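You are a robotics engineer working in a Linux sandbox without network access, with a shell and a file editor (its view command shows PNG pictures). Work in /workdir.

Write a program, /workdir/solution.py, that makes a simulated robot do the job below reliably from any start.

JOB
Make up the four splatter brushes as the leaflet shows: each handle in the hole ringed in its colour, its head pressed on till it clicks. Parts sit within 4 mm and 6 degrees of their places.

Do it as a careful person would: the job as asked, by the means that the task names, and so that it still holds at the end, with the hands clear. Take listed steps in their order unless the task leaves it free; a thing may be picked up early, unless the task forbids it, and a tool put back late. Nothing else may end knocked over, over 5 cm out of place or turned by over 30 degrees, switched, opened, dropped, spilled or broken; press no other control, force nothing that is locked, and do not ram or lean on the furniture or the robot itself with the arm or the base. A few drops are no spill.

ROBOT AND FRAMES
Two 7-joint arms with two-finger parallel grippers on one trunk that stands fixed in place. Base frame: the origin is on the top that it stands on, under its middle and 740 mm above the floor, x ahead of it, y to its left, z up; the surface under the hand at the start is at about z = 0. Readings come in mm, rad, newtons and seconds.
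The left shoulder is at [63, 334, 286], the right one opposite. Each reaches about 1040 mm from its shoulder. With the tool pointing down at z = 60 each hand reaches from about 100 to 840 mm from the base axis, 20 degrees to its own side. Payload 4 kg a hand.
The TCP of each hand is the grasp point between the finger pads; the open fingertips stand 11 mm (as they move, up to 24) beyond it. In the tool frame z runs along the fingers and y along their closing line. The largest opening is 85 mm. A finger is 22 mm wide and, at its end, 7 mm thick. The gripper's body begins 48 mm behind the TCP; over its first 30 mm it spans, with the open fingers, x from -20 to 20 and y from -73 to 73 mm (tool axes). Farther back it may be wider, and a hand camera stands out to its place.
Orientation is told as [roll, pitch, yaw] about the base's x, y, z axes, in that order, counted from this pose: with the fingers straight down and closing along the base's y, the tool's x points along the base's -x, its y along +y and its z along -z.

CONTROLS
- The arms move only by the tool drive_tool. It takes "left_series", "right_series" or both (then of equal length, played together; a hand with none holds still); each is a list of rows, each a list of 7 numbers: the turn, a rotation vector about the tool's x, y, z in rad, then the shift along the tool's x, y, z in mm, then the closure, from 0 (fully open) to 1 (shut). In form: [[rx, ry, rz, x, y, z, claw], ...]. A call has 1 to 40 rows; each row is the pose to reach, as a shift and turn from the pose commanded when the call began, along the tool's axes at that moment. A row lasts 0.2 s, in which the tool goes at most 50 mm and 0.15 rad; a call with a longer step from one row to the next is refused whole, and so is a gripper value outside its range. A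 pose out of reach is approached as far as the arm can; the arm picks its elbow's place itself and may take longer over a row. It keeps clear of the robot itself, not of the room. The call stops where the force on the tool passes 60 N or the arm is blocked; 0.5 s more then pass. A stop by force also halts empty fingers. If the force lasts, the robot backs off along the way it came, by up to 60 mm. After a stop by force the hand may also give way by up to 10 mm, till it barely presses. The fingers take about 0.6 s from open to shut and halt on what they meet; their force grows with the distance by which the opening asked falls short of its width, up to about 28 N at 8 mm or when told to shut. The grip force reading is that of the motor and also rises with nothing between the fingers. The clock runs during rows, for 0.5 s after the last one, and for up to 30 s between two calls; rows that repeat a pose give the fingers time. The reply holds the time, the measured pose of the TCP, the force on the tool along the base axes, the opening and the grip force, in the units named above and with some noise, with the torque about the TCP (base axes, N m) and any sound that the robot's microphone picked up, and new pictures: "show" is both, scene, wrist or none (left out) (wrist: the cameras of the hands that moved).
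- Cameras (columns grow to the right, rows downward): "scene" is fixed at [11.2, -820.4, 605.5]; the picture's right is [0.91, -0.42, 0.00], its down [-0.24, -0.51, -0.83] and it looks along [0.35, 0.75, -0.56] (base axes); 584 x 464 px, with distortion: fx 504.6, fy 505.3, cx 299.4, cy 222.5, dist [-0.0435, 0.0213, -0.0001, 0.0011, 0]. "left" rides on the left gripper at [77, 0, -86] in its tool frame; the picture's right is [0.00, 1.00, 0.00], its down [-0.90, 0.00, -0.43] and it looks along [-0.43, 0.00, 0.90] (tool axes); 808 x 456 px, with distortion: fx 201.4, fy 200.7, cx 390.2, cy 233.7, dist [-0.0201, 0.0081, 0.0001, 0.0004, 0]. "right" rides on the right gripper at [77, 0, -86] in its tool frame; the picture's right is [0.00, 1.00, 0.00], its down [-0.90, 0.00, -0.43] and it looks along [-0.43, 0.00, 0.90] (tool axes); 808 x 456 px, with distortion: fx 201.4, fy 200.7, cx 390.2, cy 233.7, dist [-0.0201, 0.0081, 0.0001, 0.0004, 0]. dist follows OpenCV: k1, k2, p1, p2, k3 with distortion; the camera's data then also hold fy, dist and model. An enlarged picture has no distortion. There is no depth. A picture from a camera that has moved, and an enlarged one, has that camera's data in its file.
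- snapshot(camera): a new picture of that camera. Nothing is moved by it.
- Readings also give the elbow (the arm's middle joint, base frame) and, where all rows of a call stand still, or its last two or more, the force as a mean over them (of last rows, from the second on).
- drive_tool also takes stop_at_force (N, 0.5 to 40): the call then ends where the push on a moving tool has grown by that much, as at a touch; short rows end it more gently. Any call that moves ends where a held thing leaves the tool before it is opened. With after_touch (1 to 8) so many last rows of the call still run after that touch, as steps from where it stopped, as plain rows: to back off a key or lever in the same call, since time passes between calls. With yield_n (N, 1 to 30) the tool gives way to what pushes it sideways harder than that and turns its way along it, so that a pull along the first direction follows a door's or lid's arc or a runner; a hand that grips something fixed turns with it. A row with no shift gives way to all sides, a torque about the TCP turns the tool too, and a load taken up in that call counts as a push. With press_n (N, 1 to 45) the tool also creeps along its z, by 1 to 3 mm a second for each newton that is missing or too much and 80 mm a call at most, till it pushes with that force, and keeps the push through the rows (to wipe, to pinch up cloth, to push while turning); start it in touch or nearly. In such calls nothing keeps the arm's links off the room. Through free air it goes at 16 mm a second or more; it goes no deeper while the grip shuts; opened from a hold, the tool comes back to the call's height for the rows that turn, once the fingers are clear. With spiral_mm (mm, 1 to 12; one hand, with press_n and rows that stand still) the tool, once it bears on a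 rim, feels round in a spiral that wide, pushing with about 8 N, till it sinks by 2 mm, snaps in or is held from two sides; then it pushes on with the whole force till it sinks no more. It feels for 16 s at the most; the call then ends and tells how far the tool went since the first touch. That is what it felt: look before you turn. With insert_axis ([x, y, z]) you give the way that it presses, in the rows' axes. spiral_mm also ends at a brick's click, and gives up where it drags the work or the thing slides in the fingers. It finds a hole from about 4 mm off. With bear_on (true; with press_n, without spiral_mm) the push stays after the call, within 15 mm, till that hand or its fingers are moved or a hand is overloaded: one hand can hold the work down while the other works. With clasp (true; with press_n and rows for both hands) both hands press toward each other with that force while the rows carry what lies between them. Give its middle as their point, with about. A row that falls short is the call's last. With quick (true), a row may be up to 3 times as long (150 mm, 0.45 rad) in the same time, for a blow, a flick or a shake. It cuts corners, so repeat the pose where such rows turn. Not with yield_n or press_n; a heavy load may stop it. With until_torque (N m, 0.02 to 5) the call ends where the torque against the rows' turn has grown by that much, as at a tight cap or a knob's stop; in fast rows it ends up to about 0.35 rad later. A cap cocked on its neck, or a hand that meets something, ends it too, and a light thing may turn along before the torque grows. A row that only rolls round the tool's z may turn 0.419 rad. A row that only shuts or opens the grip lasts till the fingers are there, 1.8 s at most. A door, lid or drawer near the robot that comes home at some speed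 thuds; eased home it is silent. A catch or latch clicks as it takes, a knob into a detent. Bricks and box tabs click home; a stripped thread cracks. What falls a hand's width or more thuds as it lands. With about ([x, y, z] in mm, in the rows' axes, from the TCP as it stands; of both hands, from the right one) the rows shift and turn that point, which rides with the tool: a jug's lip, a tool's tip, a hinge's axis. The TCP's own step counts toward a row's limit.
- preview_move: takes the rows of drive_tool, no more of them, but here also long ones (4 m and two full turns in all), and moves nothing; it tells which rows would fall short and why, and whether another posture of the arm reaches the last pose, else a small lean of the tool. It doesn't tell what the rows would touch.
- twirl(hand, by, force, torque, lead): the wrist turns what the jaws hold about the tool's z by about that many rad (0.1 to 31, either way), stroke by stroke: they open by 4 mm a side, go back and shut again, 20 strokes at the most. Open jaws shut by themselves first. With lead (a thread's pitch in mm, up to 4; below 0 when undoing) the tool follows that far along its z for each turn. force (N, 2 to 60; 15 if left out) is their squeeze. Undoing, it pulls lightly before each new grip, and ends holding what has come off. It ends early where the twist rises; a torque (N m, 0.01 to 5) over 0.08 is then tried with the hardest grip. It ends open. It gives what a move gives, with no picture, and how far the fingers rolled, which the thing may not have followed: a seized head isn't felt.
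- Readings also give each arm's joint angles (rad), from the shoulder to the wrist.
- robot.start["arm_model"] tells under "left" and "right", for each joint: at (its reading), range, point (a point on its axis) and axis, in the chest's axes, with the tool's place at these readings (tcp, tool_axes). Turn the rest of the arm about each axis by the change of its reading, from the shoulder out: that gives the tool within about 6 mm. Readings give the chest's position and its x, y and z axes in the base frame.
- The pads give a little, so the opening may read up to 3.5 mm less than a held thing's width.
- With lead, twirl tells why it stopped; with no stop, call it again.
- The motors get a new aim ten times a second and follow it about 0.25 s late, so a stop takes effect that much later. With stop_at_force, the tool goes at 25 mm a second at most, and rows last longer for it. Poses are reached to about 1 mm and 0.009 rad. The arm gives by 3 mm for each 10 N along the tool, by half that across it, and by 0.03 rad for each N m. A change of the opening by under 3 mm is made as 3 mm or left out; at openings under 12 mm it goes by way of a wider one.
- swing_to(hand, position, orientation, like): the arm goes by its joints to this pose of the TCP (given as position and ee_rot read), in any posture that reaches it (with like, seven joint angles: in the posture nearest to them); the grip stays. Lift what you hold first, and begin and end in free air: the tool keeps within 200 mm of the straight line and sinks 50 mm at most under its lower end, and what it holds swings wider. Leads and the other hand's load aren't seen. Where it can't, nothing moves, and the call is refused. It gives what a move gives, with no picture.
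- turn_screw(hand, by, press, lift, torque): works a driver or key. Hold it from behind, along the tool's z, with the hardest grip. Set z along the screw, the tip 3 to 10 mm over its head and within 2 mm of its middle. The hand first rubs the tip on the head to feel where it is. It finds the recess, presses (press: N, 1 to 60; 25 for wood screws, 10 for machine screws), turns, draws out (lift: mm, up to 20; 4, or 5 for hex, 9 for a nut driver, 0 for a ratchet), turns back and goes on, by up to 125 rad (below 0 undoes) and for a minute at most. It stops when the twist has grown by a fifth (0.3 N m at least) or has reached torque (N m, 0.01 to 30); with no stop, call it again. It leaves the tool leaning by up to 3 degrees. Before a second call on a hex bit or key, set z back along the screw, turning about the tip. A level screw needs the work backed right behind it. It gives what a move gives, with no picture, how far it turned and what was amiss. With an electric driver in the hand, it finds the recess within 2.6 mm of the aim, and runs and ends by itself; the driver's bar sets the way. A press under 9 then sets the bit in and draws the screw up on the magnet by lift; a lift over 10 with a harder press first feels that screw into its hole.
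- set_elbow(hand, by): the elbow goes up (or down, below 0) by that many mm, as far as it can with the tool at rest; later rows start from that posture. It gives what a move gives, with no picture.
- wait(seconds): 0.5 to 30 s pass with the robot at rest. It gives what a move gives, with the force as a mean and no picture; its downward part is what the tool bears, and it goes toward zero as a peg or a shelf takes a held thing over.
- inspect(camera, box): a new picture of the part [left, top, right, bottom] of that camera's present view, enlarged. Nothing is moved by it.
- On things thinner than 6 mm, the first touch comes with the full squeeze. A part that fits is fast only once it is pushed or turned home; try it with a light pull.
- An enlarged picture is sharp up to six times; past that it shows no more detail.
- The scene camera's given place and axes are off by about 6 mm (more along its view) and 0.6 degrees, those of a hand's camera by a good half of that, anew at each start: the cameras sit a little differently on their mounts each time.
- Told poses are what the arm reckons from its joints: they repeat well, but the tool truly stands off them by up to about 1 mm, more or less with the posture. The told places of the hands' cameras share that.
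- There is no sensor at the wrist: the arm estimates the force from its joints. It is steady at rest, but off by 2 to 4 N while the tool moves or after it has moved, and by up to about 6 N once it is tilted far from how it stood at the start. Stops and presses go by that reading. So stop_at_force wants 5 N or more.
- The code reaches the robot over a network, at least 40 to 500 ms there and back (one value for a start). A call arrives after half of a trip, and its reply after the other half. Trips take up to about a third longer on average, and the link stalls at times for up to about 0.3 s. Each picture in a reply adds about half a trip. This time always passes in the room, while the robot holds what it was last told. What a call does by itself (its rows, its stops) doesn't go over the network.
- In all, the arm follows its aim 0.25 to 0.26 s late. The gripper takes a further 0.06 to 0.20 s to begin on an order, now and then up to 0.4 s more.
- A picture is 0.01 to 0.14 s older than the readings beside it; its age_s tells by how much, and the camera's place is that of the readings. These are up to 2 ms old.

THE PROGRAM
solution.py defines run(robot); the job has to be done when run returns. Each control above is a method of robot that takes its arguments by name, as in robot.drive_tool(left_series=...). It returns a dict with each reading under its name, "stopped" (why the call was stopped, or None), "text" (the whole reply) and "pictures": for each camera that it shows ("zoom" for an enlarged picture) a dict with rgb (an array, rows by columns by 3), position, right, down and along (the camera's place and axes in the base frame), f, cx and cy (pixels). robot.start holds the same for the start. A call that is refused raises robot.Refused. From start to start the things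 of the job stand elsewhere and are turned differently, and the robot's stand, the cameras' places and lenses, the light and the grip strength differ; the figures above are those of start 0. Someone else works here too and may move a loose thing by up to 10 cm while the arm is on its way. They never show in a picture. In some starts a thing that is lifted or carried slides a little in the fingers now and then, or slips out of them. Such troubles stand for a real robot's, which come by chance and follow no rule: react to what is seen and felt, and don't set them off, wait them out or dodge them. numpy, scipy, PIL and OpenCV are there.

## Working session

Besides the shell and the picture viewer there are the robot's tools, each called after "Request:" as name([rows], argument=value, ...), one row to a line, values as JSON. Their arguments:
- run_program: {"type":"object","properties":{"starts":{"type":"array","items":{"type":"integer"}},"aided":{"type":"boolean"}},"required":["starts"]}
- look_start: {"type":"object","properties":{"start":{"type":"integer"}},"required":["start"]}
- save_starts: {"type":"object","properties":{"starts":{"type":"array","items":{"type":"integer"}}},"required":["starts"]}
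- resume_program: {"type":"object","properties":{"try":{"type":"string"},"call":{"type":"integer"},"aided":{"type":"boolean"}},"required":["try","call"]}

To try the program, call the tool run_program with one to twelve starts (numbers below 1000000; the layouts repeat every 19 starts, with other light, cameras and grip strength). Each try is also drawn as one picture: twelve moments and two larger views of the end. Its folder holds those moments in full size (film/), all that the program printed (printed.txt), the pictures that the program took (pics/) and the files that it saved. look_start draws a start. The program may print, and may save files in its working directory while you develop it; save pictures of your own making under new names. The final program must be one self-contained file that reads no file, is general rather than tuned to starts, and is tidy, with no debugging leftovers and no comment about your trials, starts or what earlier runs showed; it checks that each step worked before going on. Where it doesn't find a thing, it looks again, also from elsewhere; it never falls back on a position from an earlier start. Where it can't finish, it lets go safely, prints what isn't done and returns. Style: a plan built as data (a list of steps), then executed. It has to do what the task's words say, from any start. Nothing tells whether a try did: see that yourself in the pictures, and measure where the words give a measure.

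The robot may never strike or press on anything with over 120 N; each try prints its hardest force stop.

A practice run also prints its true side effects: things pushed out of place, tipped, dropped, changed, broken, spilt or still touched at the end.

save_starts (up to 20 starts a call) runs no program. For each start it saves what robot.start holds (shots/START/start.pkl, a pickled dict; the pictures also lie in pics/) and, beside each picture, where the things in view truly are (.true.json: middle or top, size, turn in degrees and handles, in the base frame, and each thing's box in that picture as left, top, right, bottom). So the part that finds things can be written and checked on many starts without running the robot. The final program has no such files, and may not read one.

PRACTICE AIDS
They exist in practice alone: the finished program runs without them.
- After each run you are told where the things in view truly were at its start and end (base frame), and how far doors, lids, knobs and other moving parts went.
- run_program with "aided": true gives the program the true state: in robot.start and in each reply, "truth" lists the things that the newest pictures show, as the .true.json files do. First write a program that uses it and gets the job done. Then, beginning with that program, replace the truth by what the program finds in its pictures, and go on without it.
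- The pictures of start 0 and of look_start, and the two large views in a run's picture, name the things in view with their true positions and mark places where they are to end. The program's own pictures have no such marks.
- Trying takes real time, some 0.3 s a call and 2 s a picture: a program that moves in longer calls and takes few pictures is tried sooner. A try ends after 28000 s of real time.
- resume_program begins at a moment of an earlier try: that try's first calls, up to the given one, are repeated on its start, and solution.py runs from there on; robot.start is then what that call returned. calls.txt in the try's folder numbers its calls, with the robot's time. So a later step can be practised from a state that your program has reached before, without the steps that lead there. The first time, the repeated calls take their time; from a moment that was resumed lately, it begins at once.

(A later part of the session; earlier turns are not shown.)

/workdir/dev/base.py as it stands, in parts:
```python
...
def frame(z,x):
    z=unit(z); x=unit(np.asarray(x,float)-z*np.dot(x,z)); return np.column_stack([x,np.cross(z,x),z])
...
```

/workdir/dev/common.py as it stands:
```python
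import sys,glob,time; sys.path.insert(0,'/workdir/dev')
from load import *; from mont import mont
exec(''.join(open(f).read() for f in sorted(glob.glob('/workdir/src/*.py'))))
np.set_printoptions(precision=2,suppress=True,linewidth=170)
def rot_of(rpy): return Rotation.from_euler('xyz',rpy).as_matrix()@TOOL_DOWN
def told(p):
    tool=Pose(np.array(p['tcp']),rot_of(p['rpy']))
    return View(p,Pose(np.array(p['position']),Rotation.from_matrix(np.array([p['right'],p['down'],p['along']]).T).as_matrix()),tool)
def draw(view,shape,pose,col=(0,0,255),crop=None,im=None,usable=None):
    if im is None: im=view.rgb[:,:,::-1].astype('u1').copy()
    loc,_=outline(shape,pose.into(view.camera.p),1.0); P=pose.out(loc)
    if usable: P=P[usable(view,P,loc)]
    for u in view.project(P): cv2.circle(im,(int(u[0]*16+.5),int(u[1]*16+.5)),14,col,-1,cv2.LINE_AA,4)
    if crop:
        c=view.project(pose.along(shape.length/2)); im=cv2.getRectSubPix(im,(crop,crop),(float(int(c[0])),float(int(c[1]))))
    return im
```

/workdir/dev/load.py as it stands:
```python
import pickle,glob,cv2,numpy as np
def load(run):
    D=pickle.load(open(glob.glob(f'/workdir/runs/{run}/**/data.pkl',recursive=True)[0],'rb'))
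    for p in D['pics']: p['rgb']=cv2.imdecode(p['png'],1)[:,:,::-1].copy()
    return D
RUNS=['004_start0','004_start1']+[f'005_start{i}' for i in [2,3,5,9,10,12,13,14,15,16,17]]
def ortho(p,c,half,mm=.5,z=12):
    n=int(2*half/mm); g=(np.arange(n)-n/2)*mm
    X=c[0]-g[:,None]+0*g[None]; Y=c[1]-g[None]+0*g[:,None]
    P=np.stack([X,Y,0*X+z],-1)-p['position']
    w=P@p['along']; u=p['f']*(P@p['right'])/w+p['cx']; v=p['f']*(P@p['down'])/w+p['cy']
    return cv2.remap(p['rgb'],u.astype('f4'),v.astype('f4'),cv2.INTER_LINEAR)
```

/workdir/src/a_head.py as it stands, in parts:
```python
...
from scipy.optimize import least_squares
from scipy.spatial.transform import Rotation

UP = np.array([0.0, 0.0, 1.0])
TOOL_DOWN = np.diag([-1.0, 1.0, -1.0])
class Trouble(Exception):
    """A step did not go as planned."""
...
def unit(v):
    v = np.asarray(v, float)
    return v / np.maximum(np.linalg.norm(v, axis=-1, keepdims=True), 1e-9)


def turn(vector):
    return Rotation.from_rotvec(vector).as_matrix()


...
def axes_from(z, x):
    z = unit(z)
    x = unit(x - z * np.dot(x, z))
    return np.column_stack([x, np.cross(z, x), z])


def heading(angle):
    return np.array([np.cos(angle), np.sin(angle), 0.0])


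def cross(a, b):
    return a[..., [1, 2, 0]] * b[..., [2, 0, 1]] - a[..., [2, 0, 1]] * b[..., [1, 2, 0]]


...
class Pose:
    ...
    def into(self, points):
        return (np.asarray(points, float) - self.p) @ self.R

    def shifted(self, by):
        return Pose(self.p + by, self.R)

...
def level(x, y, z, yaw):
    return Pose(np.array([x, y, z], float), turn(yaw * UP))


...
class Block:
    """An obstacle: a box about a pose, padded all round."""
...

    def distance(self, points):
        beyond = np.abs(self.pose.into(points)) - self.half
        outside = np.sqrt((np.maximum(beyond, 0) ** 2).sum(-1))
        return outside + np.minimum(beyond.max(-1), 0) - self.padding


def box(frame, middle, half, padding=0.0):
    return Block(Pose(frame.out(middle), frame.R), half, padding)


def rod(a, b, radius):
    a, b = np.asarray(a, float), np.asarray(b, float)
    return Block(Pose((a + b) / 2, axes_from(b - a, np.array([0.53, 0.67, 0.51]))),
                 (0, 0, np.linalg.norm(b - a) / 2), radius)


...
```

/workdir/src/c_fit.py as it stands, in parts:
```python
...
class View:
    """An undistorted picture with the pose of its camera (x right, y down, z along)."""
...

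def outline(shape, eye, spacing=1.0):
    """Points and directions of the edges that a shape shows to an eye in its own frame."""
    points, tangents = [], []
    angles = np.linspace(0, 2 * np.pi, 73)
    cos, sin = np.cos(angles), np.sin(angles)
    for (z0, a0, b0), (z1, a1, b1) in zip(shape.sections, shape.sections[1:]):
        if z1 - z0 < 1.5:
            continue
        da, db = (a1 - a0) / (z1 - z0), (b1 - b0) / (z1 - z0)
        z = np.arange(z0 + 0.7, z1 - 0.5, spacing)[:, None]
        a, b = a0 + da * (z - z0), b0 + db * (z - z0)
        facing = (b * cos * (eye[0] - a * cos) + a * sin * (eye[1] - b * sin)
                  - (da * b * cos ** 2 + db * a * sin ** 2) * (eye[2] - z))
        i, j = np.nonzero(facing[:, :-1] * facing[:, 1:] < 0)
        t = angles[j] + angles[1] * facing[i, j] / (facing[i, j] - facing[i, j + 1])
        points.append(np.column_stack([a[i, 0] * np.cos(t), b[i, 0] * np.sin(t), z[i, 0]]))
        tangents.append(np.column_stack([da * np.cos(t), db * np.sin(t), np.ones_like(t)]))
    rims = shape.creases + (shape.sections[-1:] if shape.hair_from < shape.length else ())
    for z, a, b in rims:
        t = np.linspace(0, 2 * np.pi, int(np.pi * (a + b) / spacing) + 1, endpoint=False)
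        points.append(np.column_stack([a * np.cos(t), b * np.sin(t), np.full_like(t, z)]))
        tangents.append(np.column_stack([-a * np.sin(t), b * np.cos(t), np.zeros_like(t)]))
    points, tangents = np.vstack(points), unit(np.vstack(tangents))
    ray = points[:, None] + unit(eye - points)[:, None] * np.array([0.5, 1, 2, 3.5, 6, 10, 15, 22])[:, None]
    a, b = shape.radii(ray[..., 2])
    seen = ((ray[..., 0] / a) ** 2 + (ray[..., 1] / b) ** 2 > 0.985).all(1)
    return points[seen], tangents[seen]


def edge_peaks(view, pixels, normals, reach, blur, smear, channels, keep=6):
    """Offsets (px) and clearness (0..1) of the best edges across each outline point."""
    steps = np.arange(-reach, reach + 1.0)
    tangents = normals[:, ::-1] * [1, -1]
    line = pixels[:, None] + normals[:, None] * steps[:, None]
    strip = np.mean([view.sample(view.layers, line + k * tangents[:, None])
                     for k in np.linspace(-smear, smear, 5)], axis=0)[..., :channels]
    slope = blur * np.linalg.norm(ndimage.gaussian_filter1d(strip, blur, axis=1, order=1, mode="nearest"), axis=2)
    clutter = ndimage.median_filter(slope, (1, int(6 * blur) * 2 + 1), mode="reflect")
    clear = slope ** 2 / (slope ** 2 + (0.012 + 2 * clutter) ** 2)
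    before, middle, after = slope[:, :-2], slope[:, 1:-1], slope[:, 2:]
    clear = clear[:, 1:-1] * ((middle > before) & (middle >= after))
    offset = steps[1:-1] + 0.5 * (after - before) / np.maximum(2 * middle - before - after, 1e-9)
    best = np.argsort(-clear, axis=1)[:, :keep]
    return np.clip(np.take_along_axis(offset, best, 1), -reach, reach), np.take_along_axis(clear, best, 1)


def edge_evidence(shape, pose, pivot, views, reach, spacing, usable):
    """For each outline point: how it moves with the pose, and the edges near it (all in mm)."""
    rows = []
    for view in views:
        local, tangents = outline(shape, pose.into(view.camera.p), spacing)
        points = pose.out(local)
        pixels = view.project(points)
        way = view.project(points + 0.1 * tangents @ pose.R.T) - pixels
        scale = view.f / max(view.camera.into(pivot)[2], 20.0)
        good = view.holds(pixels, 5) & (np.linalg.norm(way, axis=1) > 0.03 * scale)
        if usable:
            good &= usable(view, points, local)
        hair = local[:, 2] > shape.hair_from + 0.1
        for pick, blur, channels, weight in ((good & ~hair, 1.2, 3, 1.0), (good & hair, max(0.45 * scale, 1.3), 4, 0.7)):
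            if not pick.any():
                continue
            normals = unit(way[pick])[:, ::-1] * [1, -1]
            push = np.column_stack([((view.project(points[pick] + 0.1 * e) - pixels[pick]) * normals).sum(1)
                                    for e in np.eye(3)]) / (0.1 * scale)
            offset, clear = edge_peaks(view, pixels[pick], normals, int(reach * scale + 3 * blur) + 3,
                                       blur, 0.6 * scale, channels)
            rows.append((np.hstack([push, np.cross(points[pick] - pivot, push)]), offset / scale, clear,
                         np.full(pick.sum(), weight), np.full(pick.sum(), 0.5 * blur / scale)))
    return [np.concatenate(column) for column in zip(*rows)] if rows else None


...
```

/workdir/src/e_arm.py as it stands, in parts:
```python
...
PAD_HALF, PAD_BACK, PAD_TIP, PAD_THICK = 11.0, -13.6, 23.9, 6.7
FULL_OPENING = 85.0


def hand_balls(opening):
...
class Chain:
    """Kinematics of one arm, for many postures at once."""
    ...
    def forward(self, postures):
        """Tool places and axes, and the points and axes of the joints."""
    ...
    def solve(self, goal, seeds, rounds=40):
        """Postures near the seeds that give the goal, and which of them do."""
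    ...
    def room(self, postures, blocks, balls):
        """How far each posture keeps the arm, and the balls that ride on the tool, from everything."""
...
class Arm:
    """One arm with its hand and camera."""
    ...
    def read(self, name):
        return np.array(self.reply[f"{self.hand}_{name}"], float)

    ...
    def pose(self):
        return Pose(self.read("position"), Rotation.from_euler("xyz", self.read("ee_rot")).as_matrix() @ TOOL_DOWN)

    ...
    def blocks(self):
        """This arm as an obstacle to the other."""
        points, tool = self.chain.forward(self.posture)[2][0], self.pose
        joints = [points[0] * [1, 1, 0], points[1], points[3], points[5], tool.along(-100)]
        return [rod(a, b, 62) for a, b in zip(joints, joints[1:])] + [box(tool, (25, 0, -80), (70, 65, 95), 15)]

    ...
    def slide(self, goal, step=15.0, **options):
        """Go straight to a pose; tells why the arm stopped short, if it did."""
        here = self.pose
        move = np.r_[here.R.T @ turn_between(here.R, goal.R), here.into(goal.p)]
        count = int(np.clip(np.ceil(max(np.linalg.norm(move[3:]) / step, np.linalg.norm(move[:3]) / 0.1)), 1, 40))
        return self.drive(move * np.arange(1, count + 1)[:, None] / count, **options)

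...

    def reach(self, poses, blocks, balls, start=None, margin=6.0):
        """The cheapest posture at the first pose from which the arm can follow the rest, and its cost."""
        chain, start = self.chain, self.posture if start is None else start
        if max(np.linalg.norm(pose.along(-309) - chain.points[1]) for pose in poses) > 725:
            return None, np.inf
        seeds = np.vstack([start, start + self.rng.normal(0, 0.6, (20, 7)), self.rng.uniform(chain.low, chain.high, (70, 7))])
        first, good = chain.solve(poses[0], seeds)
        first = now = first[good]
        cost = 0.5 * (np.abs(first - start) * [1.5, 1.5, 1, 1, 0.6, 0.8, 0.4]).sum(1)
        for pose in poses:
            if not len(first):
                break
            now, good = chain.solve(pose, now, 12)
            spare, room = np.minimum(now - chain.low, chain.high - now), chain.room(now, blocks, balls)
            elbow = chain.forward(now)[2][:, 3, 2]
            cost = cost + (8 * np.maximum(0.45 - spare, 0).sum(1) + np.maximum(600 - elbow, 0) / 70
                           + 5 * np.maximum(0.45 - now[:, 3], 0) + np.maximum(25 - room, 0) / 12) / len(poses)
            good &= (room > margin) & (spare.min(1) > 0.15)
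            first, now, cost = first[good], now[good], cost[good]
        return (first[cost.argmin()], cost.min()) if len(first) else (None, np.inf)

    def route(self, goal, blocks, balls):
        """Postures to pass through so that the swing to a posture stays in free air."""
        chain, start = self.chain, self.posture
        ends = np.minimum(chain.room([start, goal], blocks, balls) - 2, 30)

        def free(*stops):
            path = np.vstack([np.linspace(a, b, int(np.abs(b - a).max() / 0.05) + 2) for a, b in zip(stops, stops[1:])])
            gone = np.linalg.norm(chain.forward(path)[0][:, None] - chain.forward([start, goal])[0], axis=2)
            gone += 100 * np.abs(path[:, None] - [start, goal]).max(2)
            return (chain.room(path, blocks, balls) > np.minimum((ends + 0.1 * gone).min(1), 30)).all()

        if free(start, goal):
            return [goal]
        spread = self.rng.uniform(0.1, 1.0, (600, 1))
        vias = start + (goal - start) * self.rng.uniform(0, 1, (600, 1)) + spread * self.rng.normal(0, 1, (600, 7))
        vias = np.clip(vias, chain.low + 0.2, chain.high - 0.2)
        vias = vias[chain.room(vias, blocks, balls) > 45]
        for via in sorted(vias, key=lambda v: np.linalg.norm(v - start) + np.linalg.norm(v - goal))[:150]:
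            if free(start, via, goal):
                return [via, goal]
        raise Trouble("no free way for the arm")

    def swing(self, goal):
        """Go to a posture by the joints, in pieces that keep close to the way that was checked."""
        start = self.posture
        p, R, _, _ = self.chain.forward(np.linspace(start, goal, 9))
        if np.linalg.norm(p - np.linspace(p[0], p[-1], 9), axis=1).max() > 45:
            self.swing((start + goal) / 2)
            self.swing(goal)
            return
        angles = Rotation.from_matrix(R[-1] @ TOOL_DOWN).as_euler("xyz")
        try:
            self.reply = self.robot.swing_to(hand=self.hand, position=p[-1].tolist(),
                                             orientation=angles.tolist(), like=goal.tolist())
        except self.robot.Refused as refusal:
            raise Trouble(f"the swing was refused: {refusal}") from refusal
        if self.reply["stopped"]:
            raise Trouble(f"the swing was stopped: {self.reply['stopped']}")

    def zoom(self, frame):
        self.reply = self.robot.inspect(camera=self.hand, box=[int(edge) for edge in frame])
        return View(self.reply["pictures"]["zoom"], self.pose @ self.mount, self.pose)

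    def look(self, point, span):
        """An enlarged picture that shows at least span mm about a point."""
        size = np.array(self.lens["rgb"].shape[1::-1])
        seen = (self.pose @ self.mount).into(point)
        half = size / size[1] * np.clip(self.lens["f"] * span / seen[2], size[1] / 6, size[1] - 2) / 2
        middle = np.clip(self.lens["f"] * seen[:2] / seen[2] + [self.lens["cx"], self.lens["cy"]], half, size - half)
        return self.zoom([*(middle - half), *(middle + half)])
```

```bash
cd /workdir && cat > src/b_shapes.py <<'E'


# ---------------------------------------------------------------- the things

def ellipse(x, y, z, a, b, spacing):
    t = np.linspace(0, 2 * np.pi, int(np.pi * (a + b) / spacing) + 1, endpoint=False)
    return (np.column_stack([x + a * np.cos(t), y + b * np.sin(t), np.full_like(t, z)]),
            np.column_stack([-a * np.sin(t), b * np.cos(t), np.zeros_like(t)]))


def joined(lines):
    points, tangents = zip(*lines)
    return np.vstack(points), unit(np.vstack(tangents))


@dataclass(frozen=True)
class Part:
    """A head or handle: elliptic sections (z, half width in x, in y) from the socket or butt up."""
    sections: tuple
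    creases: tuple
    hair_from: float = np.inf
    bladed: bool = False

    @property
    def length(self):
        return self.sections[-1][0]

    def radii(self, z):
        s = np.array(self.sections)
        return [np.interp(z, s[:, 0], s[:, k], left=1e-3, right=1e-3) for k in (1, 2)]

    def balls(self, pose):
        z = np.linspace(8, self.length - 8, int(self.length / 12))
        return np.column_stack([pose.along(z[:, None]), np.maximum(self.radii(z)[0], 9.5)])

    def blocks(self, pose):
        body = box(pose, (0, 0, self.length / 2), (0, 0, self.length / 2 - 5), self.sections[1][1])
        return [body] + [box(pose, (0, 0, z), (a - b, 0, 3), b) for z, a, b in self.sections if a > 12]

    def outline(self, eye, spacing):
        """Points and directions of the edges that the part shows to an eye in its own frame."""
        lines = [ellipse(0, 0, z, a, b, spacing) for z, a, b in self.creases]
        angles = np.linspace(0, 2 * np.pi, 73)
        cos, sin = np.cos(angles), np.sin(angles)
        for (z0, a0, b0), (z1, a1, b1) in zip(self.sections, self.sections[1:]):
            if z1 - z0 < 1.5:
                continue
            da, db = (a1 - a0) / (z1 - z0), (b1 - b0) / (z1 - z0)
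            z = np.arange(z0 + 0.7, z1 - 0.5, spacing)[:, None]
            a, b = a0 + da * (z - z0), b0 + db * (z - z0)
            facing = (b * cos * (eye[0] - a * cos) + a * sin * (eye[1] - b * sin)
                      - (da * b * cos ** 2 + db * a * sin ** 2) * (eye[2] - z))
            i, j = np.nonzero(facing[:, :-1] * facing[:, 1:] < 0)
            t = angles[j] + angles[1] * facing[i, j] / (facing[i, j] - facing[i, j + 1])
            lines.append((np.column_stack([a[i, 0] * np.cos(t), b[i, 0] * np.sin(t), z[i, 0]]),
                          np.column_stack([da * np.cos(t), db * np.sin(t), np.ones_like(t)])))
        points, tangents = joined(lines)
        ray = points[:, None] + unit(eye - points)[:, None] * np.array([0.5, 1, 2, 3.5, 6, 10, 15, 22])[:, None]
        a, b = self.radii(ray[..., 2])
        seen = ((ray[..., 0] / a) ** 2 + (ray[..., 1] / b) ** 2 > 0.985).all(1)
        return points[seen], tangents[seen]


@dataclass(frozen=True)
class Fixture:
    """A thing that stands level: its boxes (middle, half size), its circles (x, y, z, r) and its slab, if any."""
    boxes: tuple
    circles: tuple = ()
    slab: tuple = ()
    hair_from = np.inf

    def blocks(self, pose):
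        return [box(pose, *solid) for solid in self.boxes]

    def outline(self, eye, spacing):
        lines = [ellipse(x, y, z, r, r, spacing) for x, y, z, r in self.circles]
        for out, along in itertools.permutations(np.eye(3)[:2] if self.slab else ()):
            run = np.arange(2 - along @ self.slab, along @ self.slab - 1, 2 * spacing)[:, None] * along
            for side in (-1, 1):
                heights = (0, self.slab[2]) if side * out @ eye > out @ self.slab + 0.15 * eye[2] else self.slab[2:]
                lines += [(run + side * out * self.slab + z * UP, 0 * run + along) for z in heights]
        return joined(lines)


FERRULE = ((0, 9.2, 9.2), (3.2, 9.2, 9.2), (4.2, 8.2, 8.2), (20.5, 8.2, 8.2))


def head_part(mouth, hair, bladed=False):
    rims = ((0, 4.6, 4.6),) + (FERRULE if mouth[2] < 7 else FERRULE[:-1])
    return Part(FERRULE + (mouth,) + hair, rims + (mouth, hair[-1]), mouth[0], bladed)


HEADS = {
    "flat": head_part((32, 9.2, 3.2), ((45, 9.6, 3.2), (55, 9.4, 2.2)), True),
    "stencil": head_part((32, 8.2, 8.2), ((51, 9, 9),)),
    "fan": head_part((32, 4.9, 3.2), ((50, 17, 1.8), (53.5, 10, 1.5), (55, 2, 1.2)), True),
    "round": head_part((32, 4.8, 4.8), ((42, 4.9, 4.9), (50, 3.3, 3.3), (58, 0.6, 0.6))),
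}
SHOULDER = 95.0
HANDLE = Part(((0, 5.8, 5.8), (2, 7, 7), (SHOULDER, 7, 7), (SHOULDER + 0.01, 3.5, 3.5), (106, 3.5, 3.5), (107, 2.7, 2.7)),
              ((0, 5.8, 5.8), (SHOULDER, 7, 7), (107, 2.7, 2.7)))

RINGS = {"red": -90.0, "blue": -30.0, "black": 30.0, "yellow": 90.0}
RING_TOP, RING_RADIUS, HOLE_FLOOR = 52.0, 17.5, 20.5
FIXTURES = {
    "stand": Fixture((((0, 0, 5), (120, 42, 5)), ((0, 0, 26), (117, 31, 26))),
                     circles=tuple((x, 0, RING_TOP, RING_RADIUS) for x in RINGS.values())),
    "rack": Fixture((((0, 0, 4), (80, 110, 4)), ((32.5, 0, 16), (6.5, 96, 9)), ((-32.5, 0, 16), (6.5, 96, 9))),
                    slab=(80, 110, 8)),
    "board": Fixture((((0, 0, 4), (75, 85, 4)),)
                     + tuple(((x, y, 12), (0, 0, 1.7), 3.4) for x in (-35, 35) for y in (-41, 41)),
                     circles=tuple((x, y, 17, 3.2) for x in (-35, 35) for y in (-41, 41)), slab=(75, 85, 8)),
    "leaflet": Fixture(tuple(((20 * k + 60, 0, 40 * k), (60 - 3 * k, 212, 25)) for k in range(7))
                       + (((400, 0, 500), (190, 2000, 500)),)),
}
SHAPES = {**FIXTURES, **HEADS, **dict.fromkeys(RINGS, HANDLE)}
E
python - <<'E'
s=open('/workdir/src/c_fit.py').read()
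i=s.index('def outline(shape'); j=s.index('def edge_peaks')
s=s[:i]+s[j:]
s=s.replace('outline(shape, pose.into(view.camera.p), spacing)','shape.outline(pose.into(view.camera.p), spacing)')
open('/workdir/src/c_fit.py','w').write(s)
s=open('/workdir/dev/common.py').read()
s=s.replace('outline(shape,pose.into(view.camera.p),1.0)','shape.outline(pose.into(view.camera.p),1.0)')
open('/workdir/dev/common.py','w').write(s)
E
```

```text
(no output)
```

```bash
cd /workdir && python - <<'E'
s=open('/workdir/src/b_shapes.py').read()
s=s.replace('''    """A thing that stands level: its boxes (middle, half size), its circles (x, y, z, r) and its slab, if any."""
    boxes: tuple
''','''    """A thing that stands level: its solids, and the circles (x, y, z, r) and slab that show as edges."""
    solids: tuple
''').replace('return [box(pose, *solid) for solid in self.boxes]','return [replace(solid, pose=pose @ solid.pose) for solid in self.solids]')
i=s.index('FIXTURES = {'); j=s.index('SHAPES =')
s=s[:i]+'''PEGS = tuple(itertools.product((-35, 35), (-41, 41)))
FIXTURES = {
    "stand": Fixture((box((0, 0, 5), (120, 42, 5)), box((0, 0, 26), (117, 31, 26))),
                     circles=tuple((x, 0, RING_TOP, RING_RADIUS) for x in RINGS.values())),
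    "rack": Fixture((box((0, 0, 4), (80, 110, 4)), *(box((x, 0, 16), (6.5, 96, 9)) for x in (-32.5, 32.5))),
                    slab=(80, 110, 8)),
    "board": Fixture((box((0, 0, 4), (75, 85, 4)), *(box((x, y, 10), (0.6, 0.6, 4.4), 2.7) for x, y in PEGS)),
                     circles=tuple((x, y, 17, 3.2) for x, y in PEGS), slab=(75, 85, 8)),
    "leaflet": Fixture((Block(Pose(np.array([85, 0, 123]), turn([0, 0.47, 0])), (20, 212, 150)),
                        box((145, 0, 100), (50, 212, 100)))),
}
WALL = box((435, 0, 500), (200, 900, 500))
'''+s[j:]
s=s.replace('''        body = box(pose, (0, 0, self.length / 2), (0, 0, self.length / 2 - 5), self.sections[1][1])
        return [body] + [box(pose, (0, 0, z), (a - b, 0, 3), b) for z, a, b in self.sections if a > 12]''','''        body = box((0, 0, self.length / 2), (0, 0, self.length / 2 - 5), self.sections[1][1])
        blades = [box((0, 0, z), (a - b, 0, 3), b) for z, a, b in self.sections if a > 12]
        return [solid.at(pose) for solid in (body, *blades)]''')
s=s.replace('return [replace(solid, pose=pose @ solid.pose) for solid in self.solids]','return [solid.at(pose) for solid in self.solids]')
open('/workdir/src/b_shapes.py','w').write(s)
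s=open('/workdir/src/a_head.py').read()
s=s.replace('''def box(frame, middle, half, padding=0.0):
    return Block(Pose(frame.out(middle), frame.R), half, padding)''','''def box(middle, half, padding=0.0):
    return Block(level(*middle, 0), half, padding)''')
s=s.replace('''    def distance(self, points):''','''    def at(self, frame):
        return replace(self, pose=frame @ self.pose)

    def distance(self, points):''')
open('/workdir/src/a_head.py','w').write(s)
s=open('/workdir/src/e_arm.py').read()
s=s.replace('box(tool, (25, 0, -80), (70, 65, 95), 15)','box((25, 0, -80), (70, 65, 95), 15).at(tool)')
open('/workdir/src/e_arm.py','w').write(s)
E
cat > src/f_cell.py <<'E'


# ---------------------------------------------------------------- the workplace

TABLE = box((400, 0, -50), (3000, 3000, 50))
TRUNK = (rod((0, 0, 0), (0, 0, 75), 62), box((-110, 0, 400), (75, 110, 400)))
UNSEEN = box((500, 0, 0), (380, 700, 280))
PARKING = ((260, 640, 420), (360, 560, 420), (140, 700, 440))
LOOKOUTS = ((350, 230, 400), (350, -230, 400))


def down_at(point, yaw=0.0):
    return Pose(np.array(point, float), turn(yaw * UP) @ TOOL_DOWN)


class Cell:
    """The two arms, what is known of the things, and safe ways to move among them."""

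    def __init__(self, robot):
        self.robot = robot
        self.arms = {hand: Arm(robot, hand) for hand in ("left", "right")}
        self.places = {}
        scene_camera = robot.start["pictures"].get("scene")
        self.fixed = [TABLE, *TRUNK] + ([box(scene_camera["position"], (0, 0, 0), 50)] if scene_camera else [])

    def other(self, arm):
        return self.arms["left" if arm.hand == "right" else "right"]

    def things(self, without=()):
        blocks = [block for name, pose in self.places.items() if name not in without
                  for block in SHAPES[name].blocks(pose)]
        return self.fixed + blocks + [WALL.at(self.places["leaflet"]) if "leaflet" in self.places else UNSEEN]

    def obstacles(self, arm, without=()):
        return self.things(without) + self.other(arm).blocks()

    def travel(self, arm, posture, without=(), load=()):
        for stop in arm.route(posture, self.obstacles(arm, without), arm.balls(load)):
            arm.swing(stop)

    def go(self, arm, choices, without=(), load=()):
        """Swing to the start of the first of these runs of poses that the arm can follow, and return that run."""
        for poses in choices:
            posture, _ = arm.reach(poses, self.obstacles(arm, without), arm.balls(load))
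            if posture is not None:
                self.travel(arm, posture, without, load)
                return poses
        raise Trouble(f"the {arm.hand} hand cannot get there")

    def park(self, arm):
        spots = [np.array(spot) * [1, arm.side, 1] for spot in PARKING]
        if min(np.linalg.norm(arm.pose.p - spot) for spot in spots) > 20:
            self.go(arm, [[down_at(spot, arm.side * 1.0)] for spot in spots])

    def views(self, arm, point, span, yaws=(0.0, 2.1, -2.1), distance=190.0):
        """Close pictures of a point from several sides."""
        views, facing = [], np.arctan2(-arm.pose.R[1, 0], -arm.pose.R[0, 0])
        for yaw in yaws:
            poses = [down_at((0, 0, 0), facing + yaw + swerve) for swerve in (0, 0.5, -0.5)]
            poses = [pose.shifted(point - (pose @ arm.mount).along(distance + more)) for more in (0, 60, 130) for pose in poses]
            self.go(arm, [[pose] for pose in poses])
            views.append(arm.look(point, span))
        return views
E
cat > dev/build.sh <<'E'
#!/bin/bash
# usage: build.sh [extra files appended]
cd /workdir && cat src/*.py "$@" > solution.py && python -c "import ast;ast.parse(open('solution.py').read())" && wc -l solution.py
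E
chmod +x dev/build.sh
cat > dev/dbg.py <<'E'

import pickle, time
np.set_printoptions(precision=2, suppress=True, linewidth=170)
TRUE = {"brush stand": "stand", "handle board": "rack", "brush head board": "board", "brush leaflet": "leaflet"}
def short(name): return TRUE.get(name, name.split()[0])
def truths(reply, into):
    for t in reply.get("truth", []): into[short(t["name"])] = t
def true_pose(n, t):
    c, y = np.array(t["centre"], float), np.radians(t["yaw"])
    if n == "leaflet": return level(*(c * [1, 1, 0] - 96.5 * heading(y + np.pi / 2)), y + np.pi / 2)
    if n in FIXTURES: return level(c[0], c[1], 0, y)
    if n in RINGS:
        a = heading(y + np.pi / 2); return Pose(c - 53.5 * a, axes_from(a, UP))
    return Pose(c - 28 * UP * 0.5, np.eye(3))
def packed(v, tag, hand):
    return dict(tag=tag, hand=hand, png=cv2.imencode(".png", v.rgb.astype("u1")[:, :, ::-1])[1], f=v.f, cx=v.centre[0], cy=v.centre[1],
                tool=(v.tool.p, v.tool.R), camera=(v.camera.p, v.camera.R))
E
cat > dev/collect.py <<'E'

def run(robot):
    cell = Cell(robot); T = {}; truths(robot.start, T); D = {"pics": [], "truth": T}
    L, Rr = cell.arms["left"], cell.arms["right"]
    def keep(vs, tag, arm):
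        for v in vs: D["pics"].append(packed(v, tag, arm.hand))
        truths(arm.reply, T)
    try:
        for arm in (L, Rr):
            arm.slide(arm.pose.shifted(UP * max(0, 380 - arm.pose.p[2])), 40)
        for arm in (L, Rr):
            cell.park(cell.other(arm))
            for spot in LOOKOUTS:
                cell.go(arm, [[down_at(spot)]])
                cx = arm.lens["cx"]
                keep([arm.zoom([cx - 235, 0, cx + 235, 265])], "survey", arm)
            cell.places = {n: true_pose(n, t) for n, t in T.items() if n in SHAPES}
            s = cell.places["stand"].p + 52 * UP
            keep(cell.views(arm, s, 250, distance=180), "cal", arm)
            keep(cell.views(arm, s, 250, yaws=(1.0, 3.1), distance=310), "cal", arm)
            print(arm.hand, "cal done", arm.reply["t"], time.process_time())
            for n in (("black", "yellow") if arm is L else HEADS):
                keep(cell.views(arm, np.array(T[n]["centre"], float), 130 if arm is L else 85), n, arm)
        print("done", Rr.reply["t"], time.process_time())
    except Trouble as e:
        print("TROUBLE", e)
    pickle.dump(D, open("data.pkl", "wb"))
E
dev/build.sh dev/dbg.py dev/collect.py
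```

```text
693 solution.py
```

Request:
run_program(starts=[0,10], aided=true)

```text
start 0: the program crashed; ended at 10 s after 6 calls; force stops 0; side effects: none; picture: runs/012_start0/film.png
truly, at the start (base frame, mm): brush stand middle [359.0, -95.0, 26.0], turned 77.0 degrees; red brush handle middle [415.0, 154.0, 25.0], turned 158.0 degrees; blue brush handle middle [318.0, 192.0, 25.0], turned 158.0 degrees; black brush handle middle [463.0, 135.0, 25.0], turned 158.0 degrees; yellow brush handle middle [366.0, 173.0, 25.0], turned 158.0 degrees; flat brush head middle [316.0, -303.0, 7.0], turned -123.0 degrees; stencil brush head middle [388.0, -374.0, 17.0], turned 150.0 degrees; fan brush head middle [497.0, -367.0, 13.0], turned 83.0 degrees; round brush head middle [316.0, -464.0, 7.0], turned 139.0 degrees; brush head board middle [405.0, -382.0, 9.0], turned -64.0 degrees; brush leaflet middle [652.0, -36.0, 133.0], turned -93.0 degrees; handle board middle [390.0, 163.0, 13.0], turned -112.0 degrees
truly, at the end (base frame, mm): brush stand middle [359.0, -95.0, 26.0], turned 77.0 degrees; red brush handle middle [415.0, 154.0, 25.0], turned 158.0 degrees; blue brush handle middle [318.0, 192.0, 25.0], turned 158.0 degrees; black brush handle middle [463.0, 135.0, 25.0], turned 158.0 degrees; yellow brush handle middle [366.0, 173.0, 25.0], turned 158.0 degrees; flat brush head middle [316.0, -303.0, 7.0], turned -123.0 degrees; stencil brush head middle [388.0, -374.0, 17.0], turned 150.0 degrees; fan brush head middle [497.0, -367.0, 13.0], turned 83.0 degrees; round brush head middle [316.0, -464.0, 7.0], turned 139.0 degrees; handle board middle [390.0, 163.0, 13.0], turned -112.0 degrees
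Traceback (most recent call last):
  File "solution.py", line 682, in run
    keep([arm.zoom([cx - 235, 0, cx + 235, 265])], "survey", arm)
          ~~~~~~~~^^^^^^^^^^^^^^^^^^^^^^^^^^^^^^
  File "solution.py", line 578, in zoom
    return View(self.reply["pictures"]["zoom"], self.pose @ self.mount, self.pose)
                                                ^^^^^^^^^
  File "solution.py", line 474, in pose
    return Pose(self.read("position"), Rotation.from_euler("xyz", self.read("ee_rot")).as_matrix() @ TOOL_DOWN)
                ~~~~~~~~~^^^^^^^^^^^^
  File "solution.py", line 470, in read
    return np.array(self.reply[f"{self.hand}_{name}"], float)
                    ~~~~~~~~~~^^^^^^^^^^^^^^^^^^^^^^^
KeyError: 'left_position'

start 10: the program crashed; ended at 25 s after 7 calls; force stops 0; side effects: none; picture: runs/012_start10/film.png
truly, at the start (base frame, mm): brush stand middle [263.0, 93.0, 26.0], turned -165.0 degrees; red brush handle middle [415.0, 298.0, 25.0], turned 162.0 degrees; blue brush handle middle [317.0, 331.0, 25.0], turned 162.0 degrees; black brush handle middle [465.0, 282.0, 25.0], turned 162.0 degrees; yellow brush handle middle [366.0, 315.0, 25.0], turned 162.0 degrees; flat brush head middle [410.0, -146.0, 14.0], turned 170.0 degrees; stencil brush head middle [483.0, -184.0, 9.0], turned -82.0 degrees; fan brush head middle [299.0, -238.0, 13.0], turned -67.0 degrees; round brush head middle [372.0, -91.0, 7.0], turned -97.0 degrees; handle board middle [390.0, 306.0, 13.0], turned -108.0 degrees; brush leaflet middle [642.0, 65.0, 133.0], turned -87.0 degrees; brush head board middle [385.0, -205.0, 9.0], turned -90.0 degrees
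truly, at the end (base frame, mm): brush stand middle [263.0, 93.0, 26.0], turned -165.0 degrees; red brush handle middle [415.0, 298.0, 25.0], turned 162.0 degrees; blue brush handle middle [317.0, 331.0, 25.0], turned 162.0 degrees; black brush handle middle [465.0, 282.0, 25.0], turned 162.0 degrees; yellow brush handle middle [366.0, 315.0, 25.0], turned 162.0 degrees; flat brush head middle [410.0, -146.0, 14.0], turned 170.0 degrees; stencil brush head middle [483.0, -184.0, 9.0], turned -82.0 degrees; fan brush head middle [299.0, -238.0, 13.0], turned -67.0 degrees; round brush head middle [372.0, -91.0, 7.0], turned -97.0 degrees; handle board middle [390.0, 306.0, 13.0], turned -108.0 degrees
Traceback (most recent call last):
  File "solution.py", line 682, in run
    keep([arm.zoom([cx - 235, 0, cx + 235, 265])], "survey", arm)
          ~~~~~~~~^^^^^^^^^^^^^^^^^^^^^^^^^^^^^^
  File "solution.py", line 578, in zoom
    return View(self.reply["pictures"]["zoom"], self.pose @ self.mount, self.pose)
                                                ^^^^^^^^^
  File "solution.py", line 474, in pose
    return Pose(self.read("position"), Rotation.from_euler("xyz", self.read("ee_rot")).as_matrix() @ TOOL_DOWN)
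                ~~~~~~~~~^^^^^^^^^^^^
  File "solution.py", line 470, in read
    return np.array(self.reply[f"{self.hand}_{name}"], float)
                    ~~~~~~~~~~^^^^^^^^^^^^^^^^^^^^^^^
KeyError: 'left_position'
```

```bash
cd /workdir && python - <<'E'
s=open('src/e_arm.py').read()
s=s.replace('''        self.reply = self.robot.inspect(camera=self.hand, box=[int(edge) for edge in frame])
        return View(self.reply["pictures"]["zoom"], self.pose @ self.mount, self.pose)''','''        picture = self.robot.inspect(camera=self.hand, box=[int(edge) for edge in frame])["pictures"]["zoom"]
        return View(picture, self.pose @ self.mount, self.pose)''')
open('src/e_arm.py','w').write(s)
s=open('dev/dbg.py').read()
s+='''
class Spy:
    def __init__(s, robot, verbose=False):
        s._r = robot; s.T = {}; s.verbose = verbose; s.start = robot.start; s.Refused = robot.Refused; s.n = 0; s.t = 0; truths(robot.start, s.T)
    def __getattr__(s, name):
        f = getattr(s._r, name)
        def call(**k):
            r = f(**k); s.n += 1; s.t = r.get("t", s.t); truths(r, s.T); s.last = r
            if s.verbose and name == "swing_to":
                h = k["hand"]; print("  swing", s.n, s.t, h, "dp", np.array(r[h + "_position"]) - k["position"], "dq %.2f" % np.abs(np.array(r[h + "_joint angles"]) - k["like"]).max(), np.array(k["like"]))
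            return r
        return call
'''
open('dev/dbg.py','w').write(s)
s=open('dev/collect.py').read()
s=s.replace('cell = Cell(robot); T = {}; truths(robot.start, T);','robot = Spy(robot, True); cell = Cell(robot); T = robot.T;').replace("        truths(arm.reply, T)\n","")
open('dev/collect.py','w').write(s)
E
dev/build.sh dev/dbg.py dev/collect.py
```

```text
704 solution.py
```

Request:
run_program(starts=[0], aided=true)

```text
start 0: the program ran to its end; ended at 10 s after 6 calls; force stops 0; side effects: none; picture: runs/013_start0/film.png
truly, at the start (base frame, mm): brush stand middle [359.0, -95.0, 26.0], turned 77.0 degrees; red brush handle middle [415.0, 154.0, 25.0], turned 158.0 degrees; blue brush handle middle [318.0, 192.0, 25.0], turned 158.0 degrees; black brush handle middle [463.0, 135.0, 25.0], turned 158.0 degrees; yellow brush handle middle [366.0, 173.0, 25.0], turned 158.0 degrees; flat brush head middle [316.0, -303.0, 7.0], turned -123.0 degrees; stencil brush head middle [388.0, -374.0, 17.0], turned 150.0 degrees; fan brush head middle [497.0, -367.0, 13.0], turned 83.0 degrees; round brush head middle [316.0, -464.0, 7.0], turned 139.0 degrees; brush head board middle [405.0, -382.0, 9.0], turned -64.0 degrees; brush leaflet middle [652.0, -36.0, 133.0], turned -93.0 degrees; handle board middle [390.0, 163.0, 13.0], turned -112.0 degrees
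truly, at the end (base frame, mm): brush stand middle [359.0, -95.0, 26.0], turned 77.0 degrees; red brush handle middle [415.0, 154.0, 25.0], turned 158.0 degrees; blue brush handle middle [318.0, 192.0, 25.0], turned 158.0 degrees; black brush handle middle [463.0, 135.0, 25.0], turned 158.0 degrees; yellow brush handle middle [366.0, 173.0, 25.0], turned 158.0 degrees; flat brush head middle [316.0, -303.0, 7.0], turned -123.0 degrees; stencil brush head middle [388.0, -374.0, 17.0], turned 150.0 degrees; fan brush head middle [497.0, -367.0, 13.0], turned 83.0 degrees; round brush head middle [316.0, -464.0, 7.0], turned 139.0 degrees; handle board middle [390.0, 163.0, 13.0], turned -112.0 degrees
  swing 3 5.0 right dp [-0.2  0.3  0.1] dq 0.00 [ 0.05  0.45  1.7   1.38 -0.46  1.8  -2.59]
  swing 4 7.3 left dp [-0.34 -0.31 -0.28] dq 0.06 [1.24 0.16 0.62 1.27 0.09 1.64 2.52]
  swing 5 9.9 left dp [-0.7 -0.   0.1] dq 0.04 [ 1.8  -0.19  1.25  1.61  0.18  1.6   2.59]
TROUBLE the left hand cannot get there
```

```bash
cd /workdir && python - <<'E'
s=open('src/f_cell.py').read()
s=s.replace('''LOOKOUTS = ((350, 230, 400), (350, -230, 400))


def down_at(point, yaw=0.0):
    return Pose(np.array(point, float), turn(yaw * UP) @ TOOL_DOWN)
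''','''LOOKOUTS = ((350, 230, 400), (350, -230, 400))


def down_at(point, yaw=0.0, roll=0.0):
    return Pose(np.array(point, float), turn([roll, 0, 0]) @ turn(yaw * UP) @ TOOL_DOWN)
''')
open('src/f_cell.py','w').write(s)
s=open('dev/collect.py').read()
s=s.replace('cell.go(arm, [[down_at(spot)]])','cell.go(arm, [[down_at(spot, 0, -arm.side * r)] for r in (0, 0.3, 0.5)])')
open('dev/collect.py','w').write(s)
E
cat > dev/mock.py <<'E'
from common import *
import json
exec(open('/workdir/dev/dbg.py').read())
def truth_of(s):
    T={}
    for f in glob.glob(f'/workdir/shots/{s}/pics/*.true.json'):
        for t in json.load(open(f))['things']: T[t['name']]=t
    return list(T.values())
class Mock:
    class Refused(Exception): pass
    def __init__(s,n):
        s.start=pickle.load(open(f'/workdir/shots/{n}/start.pkl','rb')); s.start['truth']=truth_of(n); s.r=dict(s.start); s.ch={h:Chain(s.start,h) for h in('left','right')}; s.dist=0; s.n=0
    def put(s,h,q):
        s.dist+=np.abs(q-s.r[h+'_joint angles']).max(); s.n+=1
        p,R,_,_=s.ch[h].forward(q); s.r=dict(s.r); s.r[h+'_position']=p[0]; s.r[h+'_ee_rot']=Rotation.from_matrix(R[0]@TOOL_DOWN).as_euler('xyz'); s.r[h+'_joint angles']=q; return s.r
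    def swing_to(s,hand,position,orientation,like): return s.put(hand,np.array(like))
    def drive_tool(s,**k):
        for h in ('left','right'):
            if h+'_series' in k:
                q=np.array(s.r[h+'_joint angles'])[None]; p,R,_,_=s.ch[h].forward(q); P=Pose(p[0],R[0])
                for row in k[h+'_series']: q,ok=s.ch[h].solve(P@Pose(np.array(row[3:6]),turn(row[:3])),q)
                assert ok[0]
                s.put(h,q[0])
        return s.r
    def inspect(s,camera,box): return {'pictures':{'zoom':dict(rgb=np.zeros((8,8,3)),f=1,cx=0,cy=0)}}
E
cat > dev/t5.py <<'E'
from mock import *
exec(open('/workdir/dev/collect.py').read().replace('Spy(robot, True)','Spy(robot)').replace('"data.pkl"','"/tmp/x.pkl"'))
for n in range(19):
    m=Mock(n); t=time.time()
    try: run(m)
    except KeyError as e: print('key',e)
    print(n,m.n,'%.1f %.1fs'%(m.dist,time.time()-t))
E
cd dev && python t5.py | grep -v "done"
```

```text
TROUBLE no free way for the arm
0 38 48.3 3.2s
1 59 65.6 3.2s
2 56 66.7 2.0s
3 57 71.0 2.2s
4 56 65.5 2.1s
5 56 70.7 3.9s
6 57 67.5 2.6s
TROUBLE no free way for the arm
7 41 54.9 2.5s
TROUBLE no free way for the arm
8 50 52.2 4.3s
9 59 68.0 4.1s
TROUBLE no free way for the arm
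10 53 63.3 3.3s
TROUBLE the right hand cannot get there
11 39 46.2 1.8s
TROUBLE no free way for the arm
12 42 41.6 3.0sTraceback (most recent call last):
  File "/workdir/dev/t5.py", line 5, in <module>
    try: run(m)
         ~~~^^^
  File "<string>", line 9, in run
  File "<string>", line 500, in slide
  File "<string>", line 492, in drive
  File "<string>", line 25, in call
  File "/workdir/dev/mock.py", line 22, in drive_tool
    assert ok[0]
           ~~^^^
AssertionError
```

```bash
cd /workdir/dev && cat > t6.py <<'E'
from mock import *
exec(open('/workdir/dev/collect.py').read().replace('Spy(robot, True)','Spy(robot)').replace('"data.pkl"','"/tmp/x.pkl"'))
o=Arm.route
def route(self,goal,blocks,balls):
    try: return o(self,goal,blocks,balls)
    except Trouble:
        path=np.linspace(self.posture,goal,12); print(self.hand,self.posture,goal); print(self.chain.forward(path)[0][[0,5,-1]]); print(self.chain.room(path,blocks,balls))
        r=np.array([self.chain.room(path,[b],balls).min() for b in blocks]); print(r.argmin(),blocks[r.argmin()]); raise
Arm.route=route
for n in (0,7,8,10,12):
    m=Mock(n); run(m)
E
python t6.py | grep -v done
```

```text
right [-2.13 -0.88 -1.56  2.38  2.1  -1.1   2.74] [-2.12 -0.84 -1.6   2.37 -1.03  1.05  1.15]
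[[ 315.67 -307.69   92.54]
 [ 445.17 -544.47  251.55]
 [ 320.7  -303.2    92.54]]
[37.81 36.94 54.03 57.89 57.91 57.93 57.96 57.98 58.   58.02 46.13 37.81]
11 Block(pose=Pose(p=array([ 388. , -374. ,   28.5]), R=array([[1., 0., 0.],
       [0., 1., 0.],
       [0., 0., 1.]])), half=(0, 0, 20.5), padding=9.2)
TROUBLE no free way for the arm
right [-0.25  0.31 -0.36  2.38  0.23  0.48  1.74] [-0.75  0.49 -1.    2.37 -2.41 -0.63  0.16]
[[ 319.87 -317.81   99.54]
 [ 452.09 -242.8   132.21]
 [ 319.39 -325.91   99.54]]
[32.78 39.55 33.51 40.49 51.4  43.09 35.86 37.22 53.83 31.53  8.51 33.52]
12 Block(pose=Pose(p=array([ 322. , -322. ,   27.5]), R=array([[1., 0., 0.],
       [0., 1., 0.],
       [0., 0., 1.]])), half=(0, 0, 22.5), padding=9.2)
TROUBLE no free way for the arm
right [-2.07 -0.81 -1.98  1.94  2.25 -1.03  1.5 ] [-2.17 -0.72 -2.18  1.92 -0.75  0.91  0.31]
[[ 430.46 -175.96   94.54]
 [ 677.98 -242.19  224.05]
 [ 437.69 -172.27   94.54]]
[ 29.53 -30.72 -49.82 -41.61 -32.27 -31.55 -30.92 -33.21 -29.12  -3.15   7.92  25.33]
19 Block(pose=Pose(p=array([ 620.47, -167.31,  100.  ]), R=array([[ 1.  , -0.03,  0.  ],
       [ 0.03,  1.  ,  0.  ],
       [ 0.  ,  0.  ,  1.  ]])), half=(50, 212, 100), padding=0.0)
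TROUBLE no free way for the arm
right [-0.31  0.43 -0.88  2.38  0.64  0.57  0.96] [-1.86 -0.79 -1.6   2.38  2.16 -1.02  2.39]
[[ 296.87 -233.81   98.54]
 [ 466.99 -195.48  277.17]
 [ 298.59 -242.68   98.54]]
[32.78 45.96 60.61 60.74 60.77 60.71 60.55 29.67  4.61 22.64 48.47 31.71]
2 Block(pose=Pose(p=array([-110.,    0.,  400.]), R=array([[1., 0., 0.],
       [0., 1., 0.],
       [0., 0., 1.]])), half=(75, 110, 400), padding=0.0)
TROUBLE no free way for the arm
right [-2.24 -0.71 -1.96  2.1   2.29 -0.93  1.78] [-2.15 -0.93 -1.69  2.08 -1.03  1.18  0.9 ]
[[ 402.46 -274.96  100.54]
 [ 572.08 -485.08  251.24]
 [ 409.7  -271.2   100.54]]
[37.81 24.32 -4.82 -5.38 42.64 58.36 58.24 58.12 57.99 57.87 36.72 37.81]
16 Block(pose=Pose(p=array([640.43, -85.46, 100.  ]), R=array([[ 1.  , -0.05,  0.  ],
       [ 0.05,  1.  ,  0.  ],
       [ 0.  ,  0.  ,  1.  ]])), half=(50, 212, 100), padding=0.0)
TROUBLE no free way for the arm
```

```bash
cd /workdir && python - <<'E'
s=open('src/e_arm.py').read()
i=s.index('    def route('); j=s.index('    def swing(')
s=s[:i]+'''    def route(self, goal, blocks, balls):
        """Postures to pass through so that the swing to a posture stays in free air."""
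        chain, ends = self.chain, np.array([self.posture, goal])
        tight, tools = chain.room(ends, blocks, balls) - 3, chain.forward(ends)[0]

        def free(a, b):
            path = np.linspace(a, b, int(np.abs(b - a).max() / 0.05) + 2)
            gone = np.linalg.norm(chain.forward(path)[0][:, None] - tools, axis=2)
            return (chain.room(path, blocks, balls) > np.minimum((tight + 0.2 * gone).min(1), 25)).all()

        if free(*ends):
            return [goal]
        share = np.clip(self.rng.uniform(-0.3, 1.3, (500, 1)), 0, 1)
        stops = ends[0] + share * (goal - ends[0]) + self.rng.uniform(0.1, 0.9, (500, 1)) * self.rng.normal(0, 1, (500, 7))
        stops = np.clip(stops, chain.low + 0.15, chain.high - 0.15)
        stops = np.vstack([ends, stops[chain.room(stops, blocks, balls) > 35]])
        costs = 0.3 + np.linalg.norm((stops[:, None] - stops) * JOINT_WEIGHTS, axis=2) ** 1.5
        tried = {}
        for _ in range(400):
            before = dijkstra(costs, indices=1, return_predecessors=True)[1]
            way = [0]
            while way[-1] > 1 or len(way) == 1:
                way.append(before[way[-1]])
            if way[-1] < 0:
                break
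            for a, b in zip(way, way[1:]):
                tried[a, b] = tried.get((a, b)) or free(stops[a], stops[b])
                if not tried[a, b]:
                    costs[a, b] = costs[b, a] = np.inf
                    break
            else:
                for k in range(len(way) - 2, 0, -1):
                    if free(stops[way[k - 1]], stops[way[k + 1]]):
                        del way[k]
                return list(stops[way[1:]])
        raise Trouble("no free way for the arm")

'''+s[j:]
s=s.replace('FULL_OPENING = 85.0\n','FULL_OPENING = 85.0\nJOINT_WEIGHTS = np.array([1.5, 1.5, 1, 1, 0.7, 0.8, 0.4])\n').replace('* [1.5, 1.5, 1, 1, 0.6, 0.8, 0.4])','* JOINT_WEIGHTS)')
open('src/e_arm.py','w').write(s)
s=open('src/a_head.py').read()
s=s.replace('from scipy.spatial','from scipy.sparse.csgraph import dijkstra\nfrom scipy.spatial')
open('src/a_head.py','w').write(s)
s=open('src/f_cell.py').read()
i=s.index('    def views(')
s=s[:i]+'''    def views(self, arm, point, span, rolls=(-2.1, 0.0, 2.1), height=85.0):
        """Close pictures of a point from several sides, got by rolling the wrist above it."""
        swept = [(x, y, z, r) for angle in np.arange(0, 6.2, 0.52) for far, z, r in ((83, -98, 27), (55, -60, 25), (48, 10, 15))
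                 for x, y, _ in [far * heading(angle)]]
        away = unit((point - arm.chain.points[1]) * [1, 1, 0])
        leans = [np.zeros(3), 0.3 * away, -0.3 * away, 0.3 * heading(np.pi), 0.55 * away, -0.55 * away]
        choices = sorted(itertools.product(leans, (0, 50, 110)), key=lambda c: 200 * np.linalg.norm(c[0]) + c[1])
        for lean, more in choices:
            R = turn(cross(UP, lean)) @ down_at(point, np.arctan2(-arm.pose.R[1, 0], -arm.pose.R[0, 0])).R
            pose = Pose(point - (height + more) * R[:, 2], R)
            posture, cost = arm.reach([pose], self.obstacles(arm), arm.balls(swept), margin=15.0, spare=0.25)
            if posture is not None:
                break
        else:
            raise Trouble(f"the {arm.hand} hand cannot look there")
        views = []
        for roll in sorted(rolls, reverse=bool(arm.posture[6] > 0)):
            self.travel(arm, np.r_[posture[:6], roll])
            views.append(arm.look(point, span))
        return views
'''
open('src/f_cell.py','w').write(s)
s=open('src/e_arm.py').read()
s=s.replace('start=None, margin=6.0):','start=None, margin=6.0, spare=0.15):').replace('''            spare, room = np''','''            slack, room = np''').replace('0.45 - spare, 0','0.45 - slack, 0').replace('(spare.min(1) > 0.15)','(slack.min(1) > spare)')
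open('src/e_arm.py','w').write(s)
s=open('dev/mock.py').read()
s=s.replace('                assert ok[0]\n',"                if not ok[0]: print('   (short)')\n")
open('dev/mock.py','w').write(s)
s=open('dev/collect.py').read()
s=s.replace('250, distance=180','250, height=75').replace('yaws=(1.0, 3.1), distance=310','rolls=(-1.0, 1.2), height=200')
open('dev/collect.py','w').write(s)
E
cd dev && python t5.py | grep -v "done"
```

```text
0 47 55.4 1.2s
1 59 62.5 1.9s
2 50 52.6 1.0s
3 54 59.3 1.4s
4 54 55.7 1.4s
5 46 53.6 1.4s
6 47 52.4 1.1s
7 44 52.2 1.0s
8 49 55.5 1.5s
9 47 53.5 1.4s
10 50 57.2 1.4s
11 44 51.7 1.0s
12 45 52.4 1.0s
   (short)
13 44 56.4 1.4s
14 45 55.7 1.0s
15 47 53.0 1.2s
16 46 51.3 1.0s
17 47 52.4 1.0s
18 46 55.6 1.1s
```

```bash
cd /workdir && sed -i 's/Spy(robot, True)/Spy(robot)/' dev/collect.py && python - <<'E'
s=open('/workdir/dev/dbg.py').read()
s=s.replace('''            if s.verbose and name == "swing_to":
                h = k["hand"]; print(''','''            if name == "swing_to" and (s.verbose or np.abs(np.array(r[k["hand"] + "_joint angles"]) - k["like"]).max() > 0.3 or np.linalg.norm(np.array(r[k["hand"] + "_position"]) - k["position"]) > 3):
                h = k["hand"]; print(''')
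open('/workdir/dev/dbg.py','w').write(s)
E
dev/build.sh dev/dbg.py dev/collect.py
```

```text
732 solution.py
```

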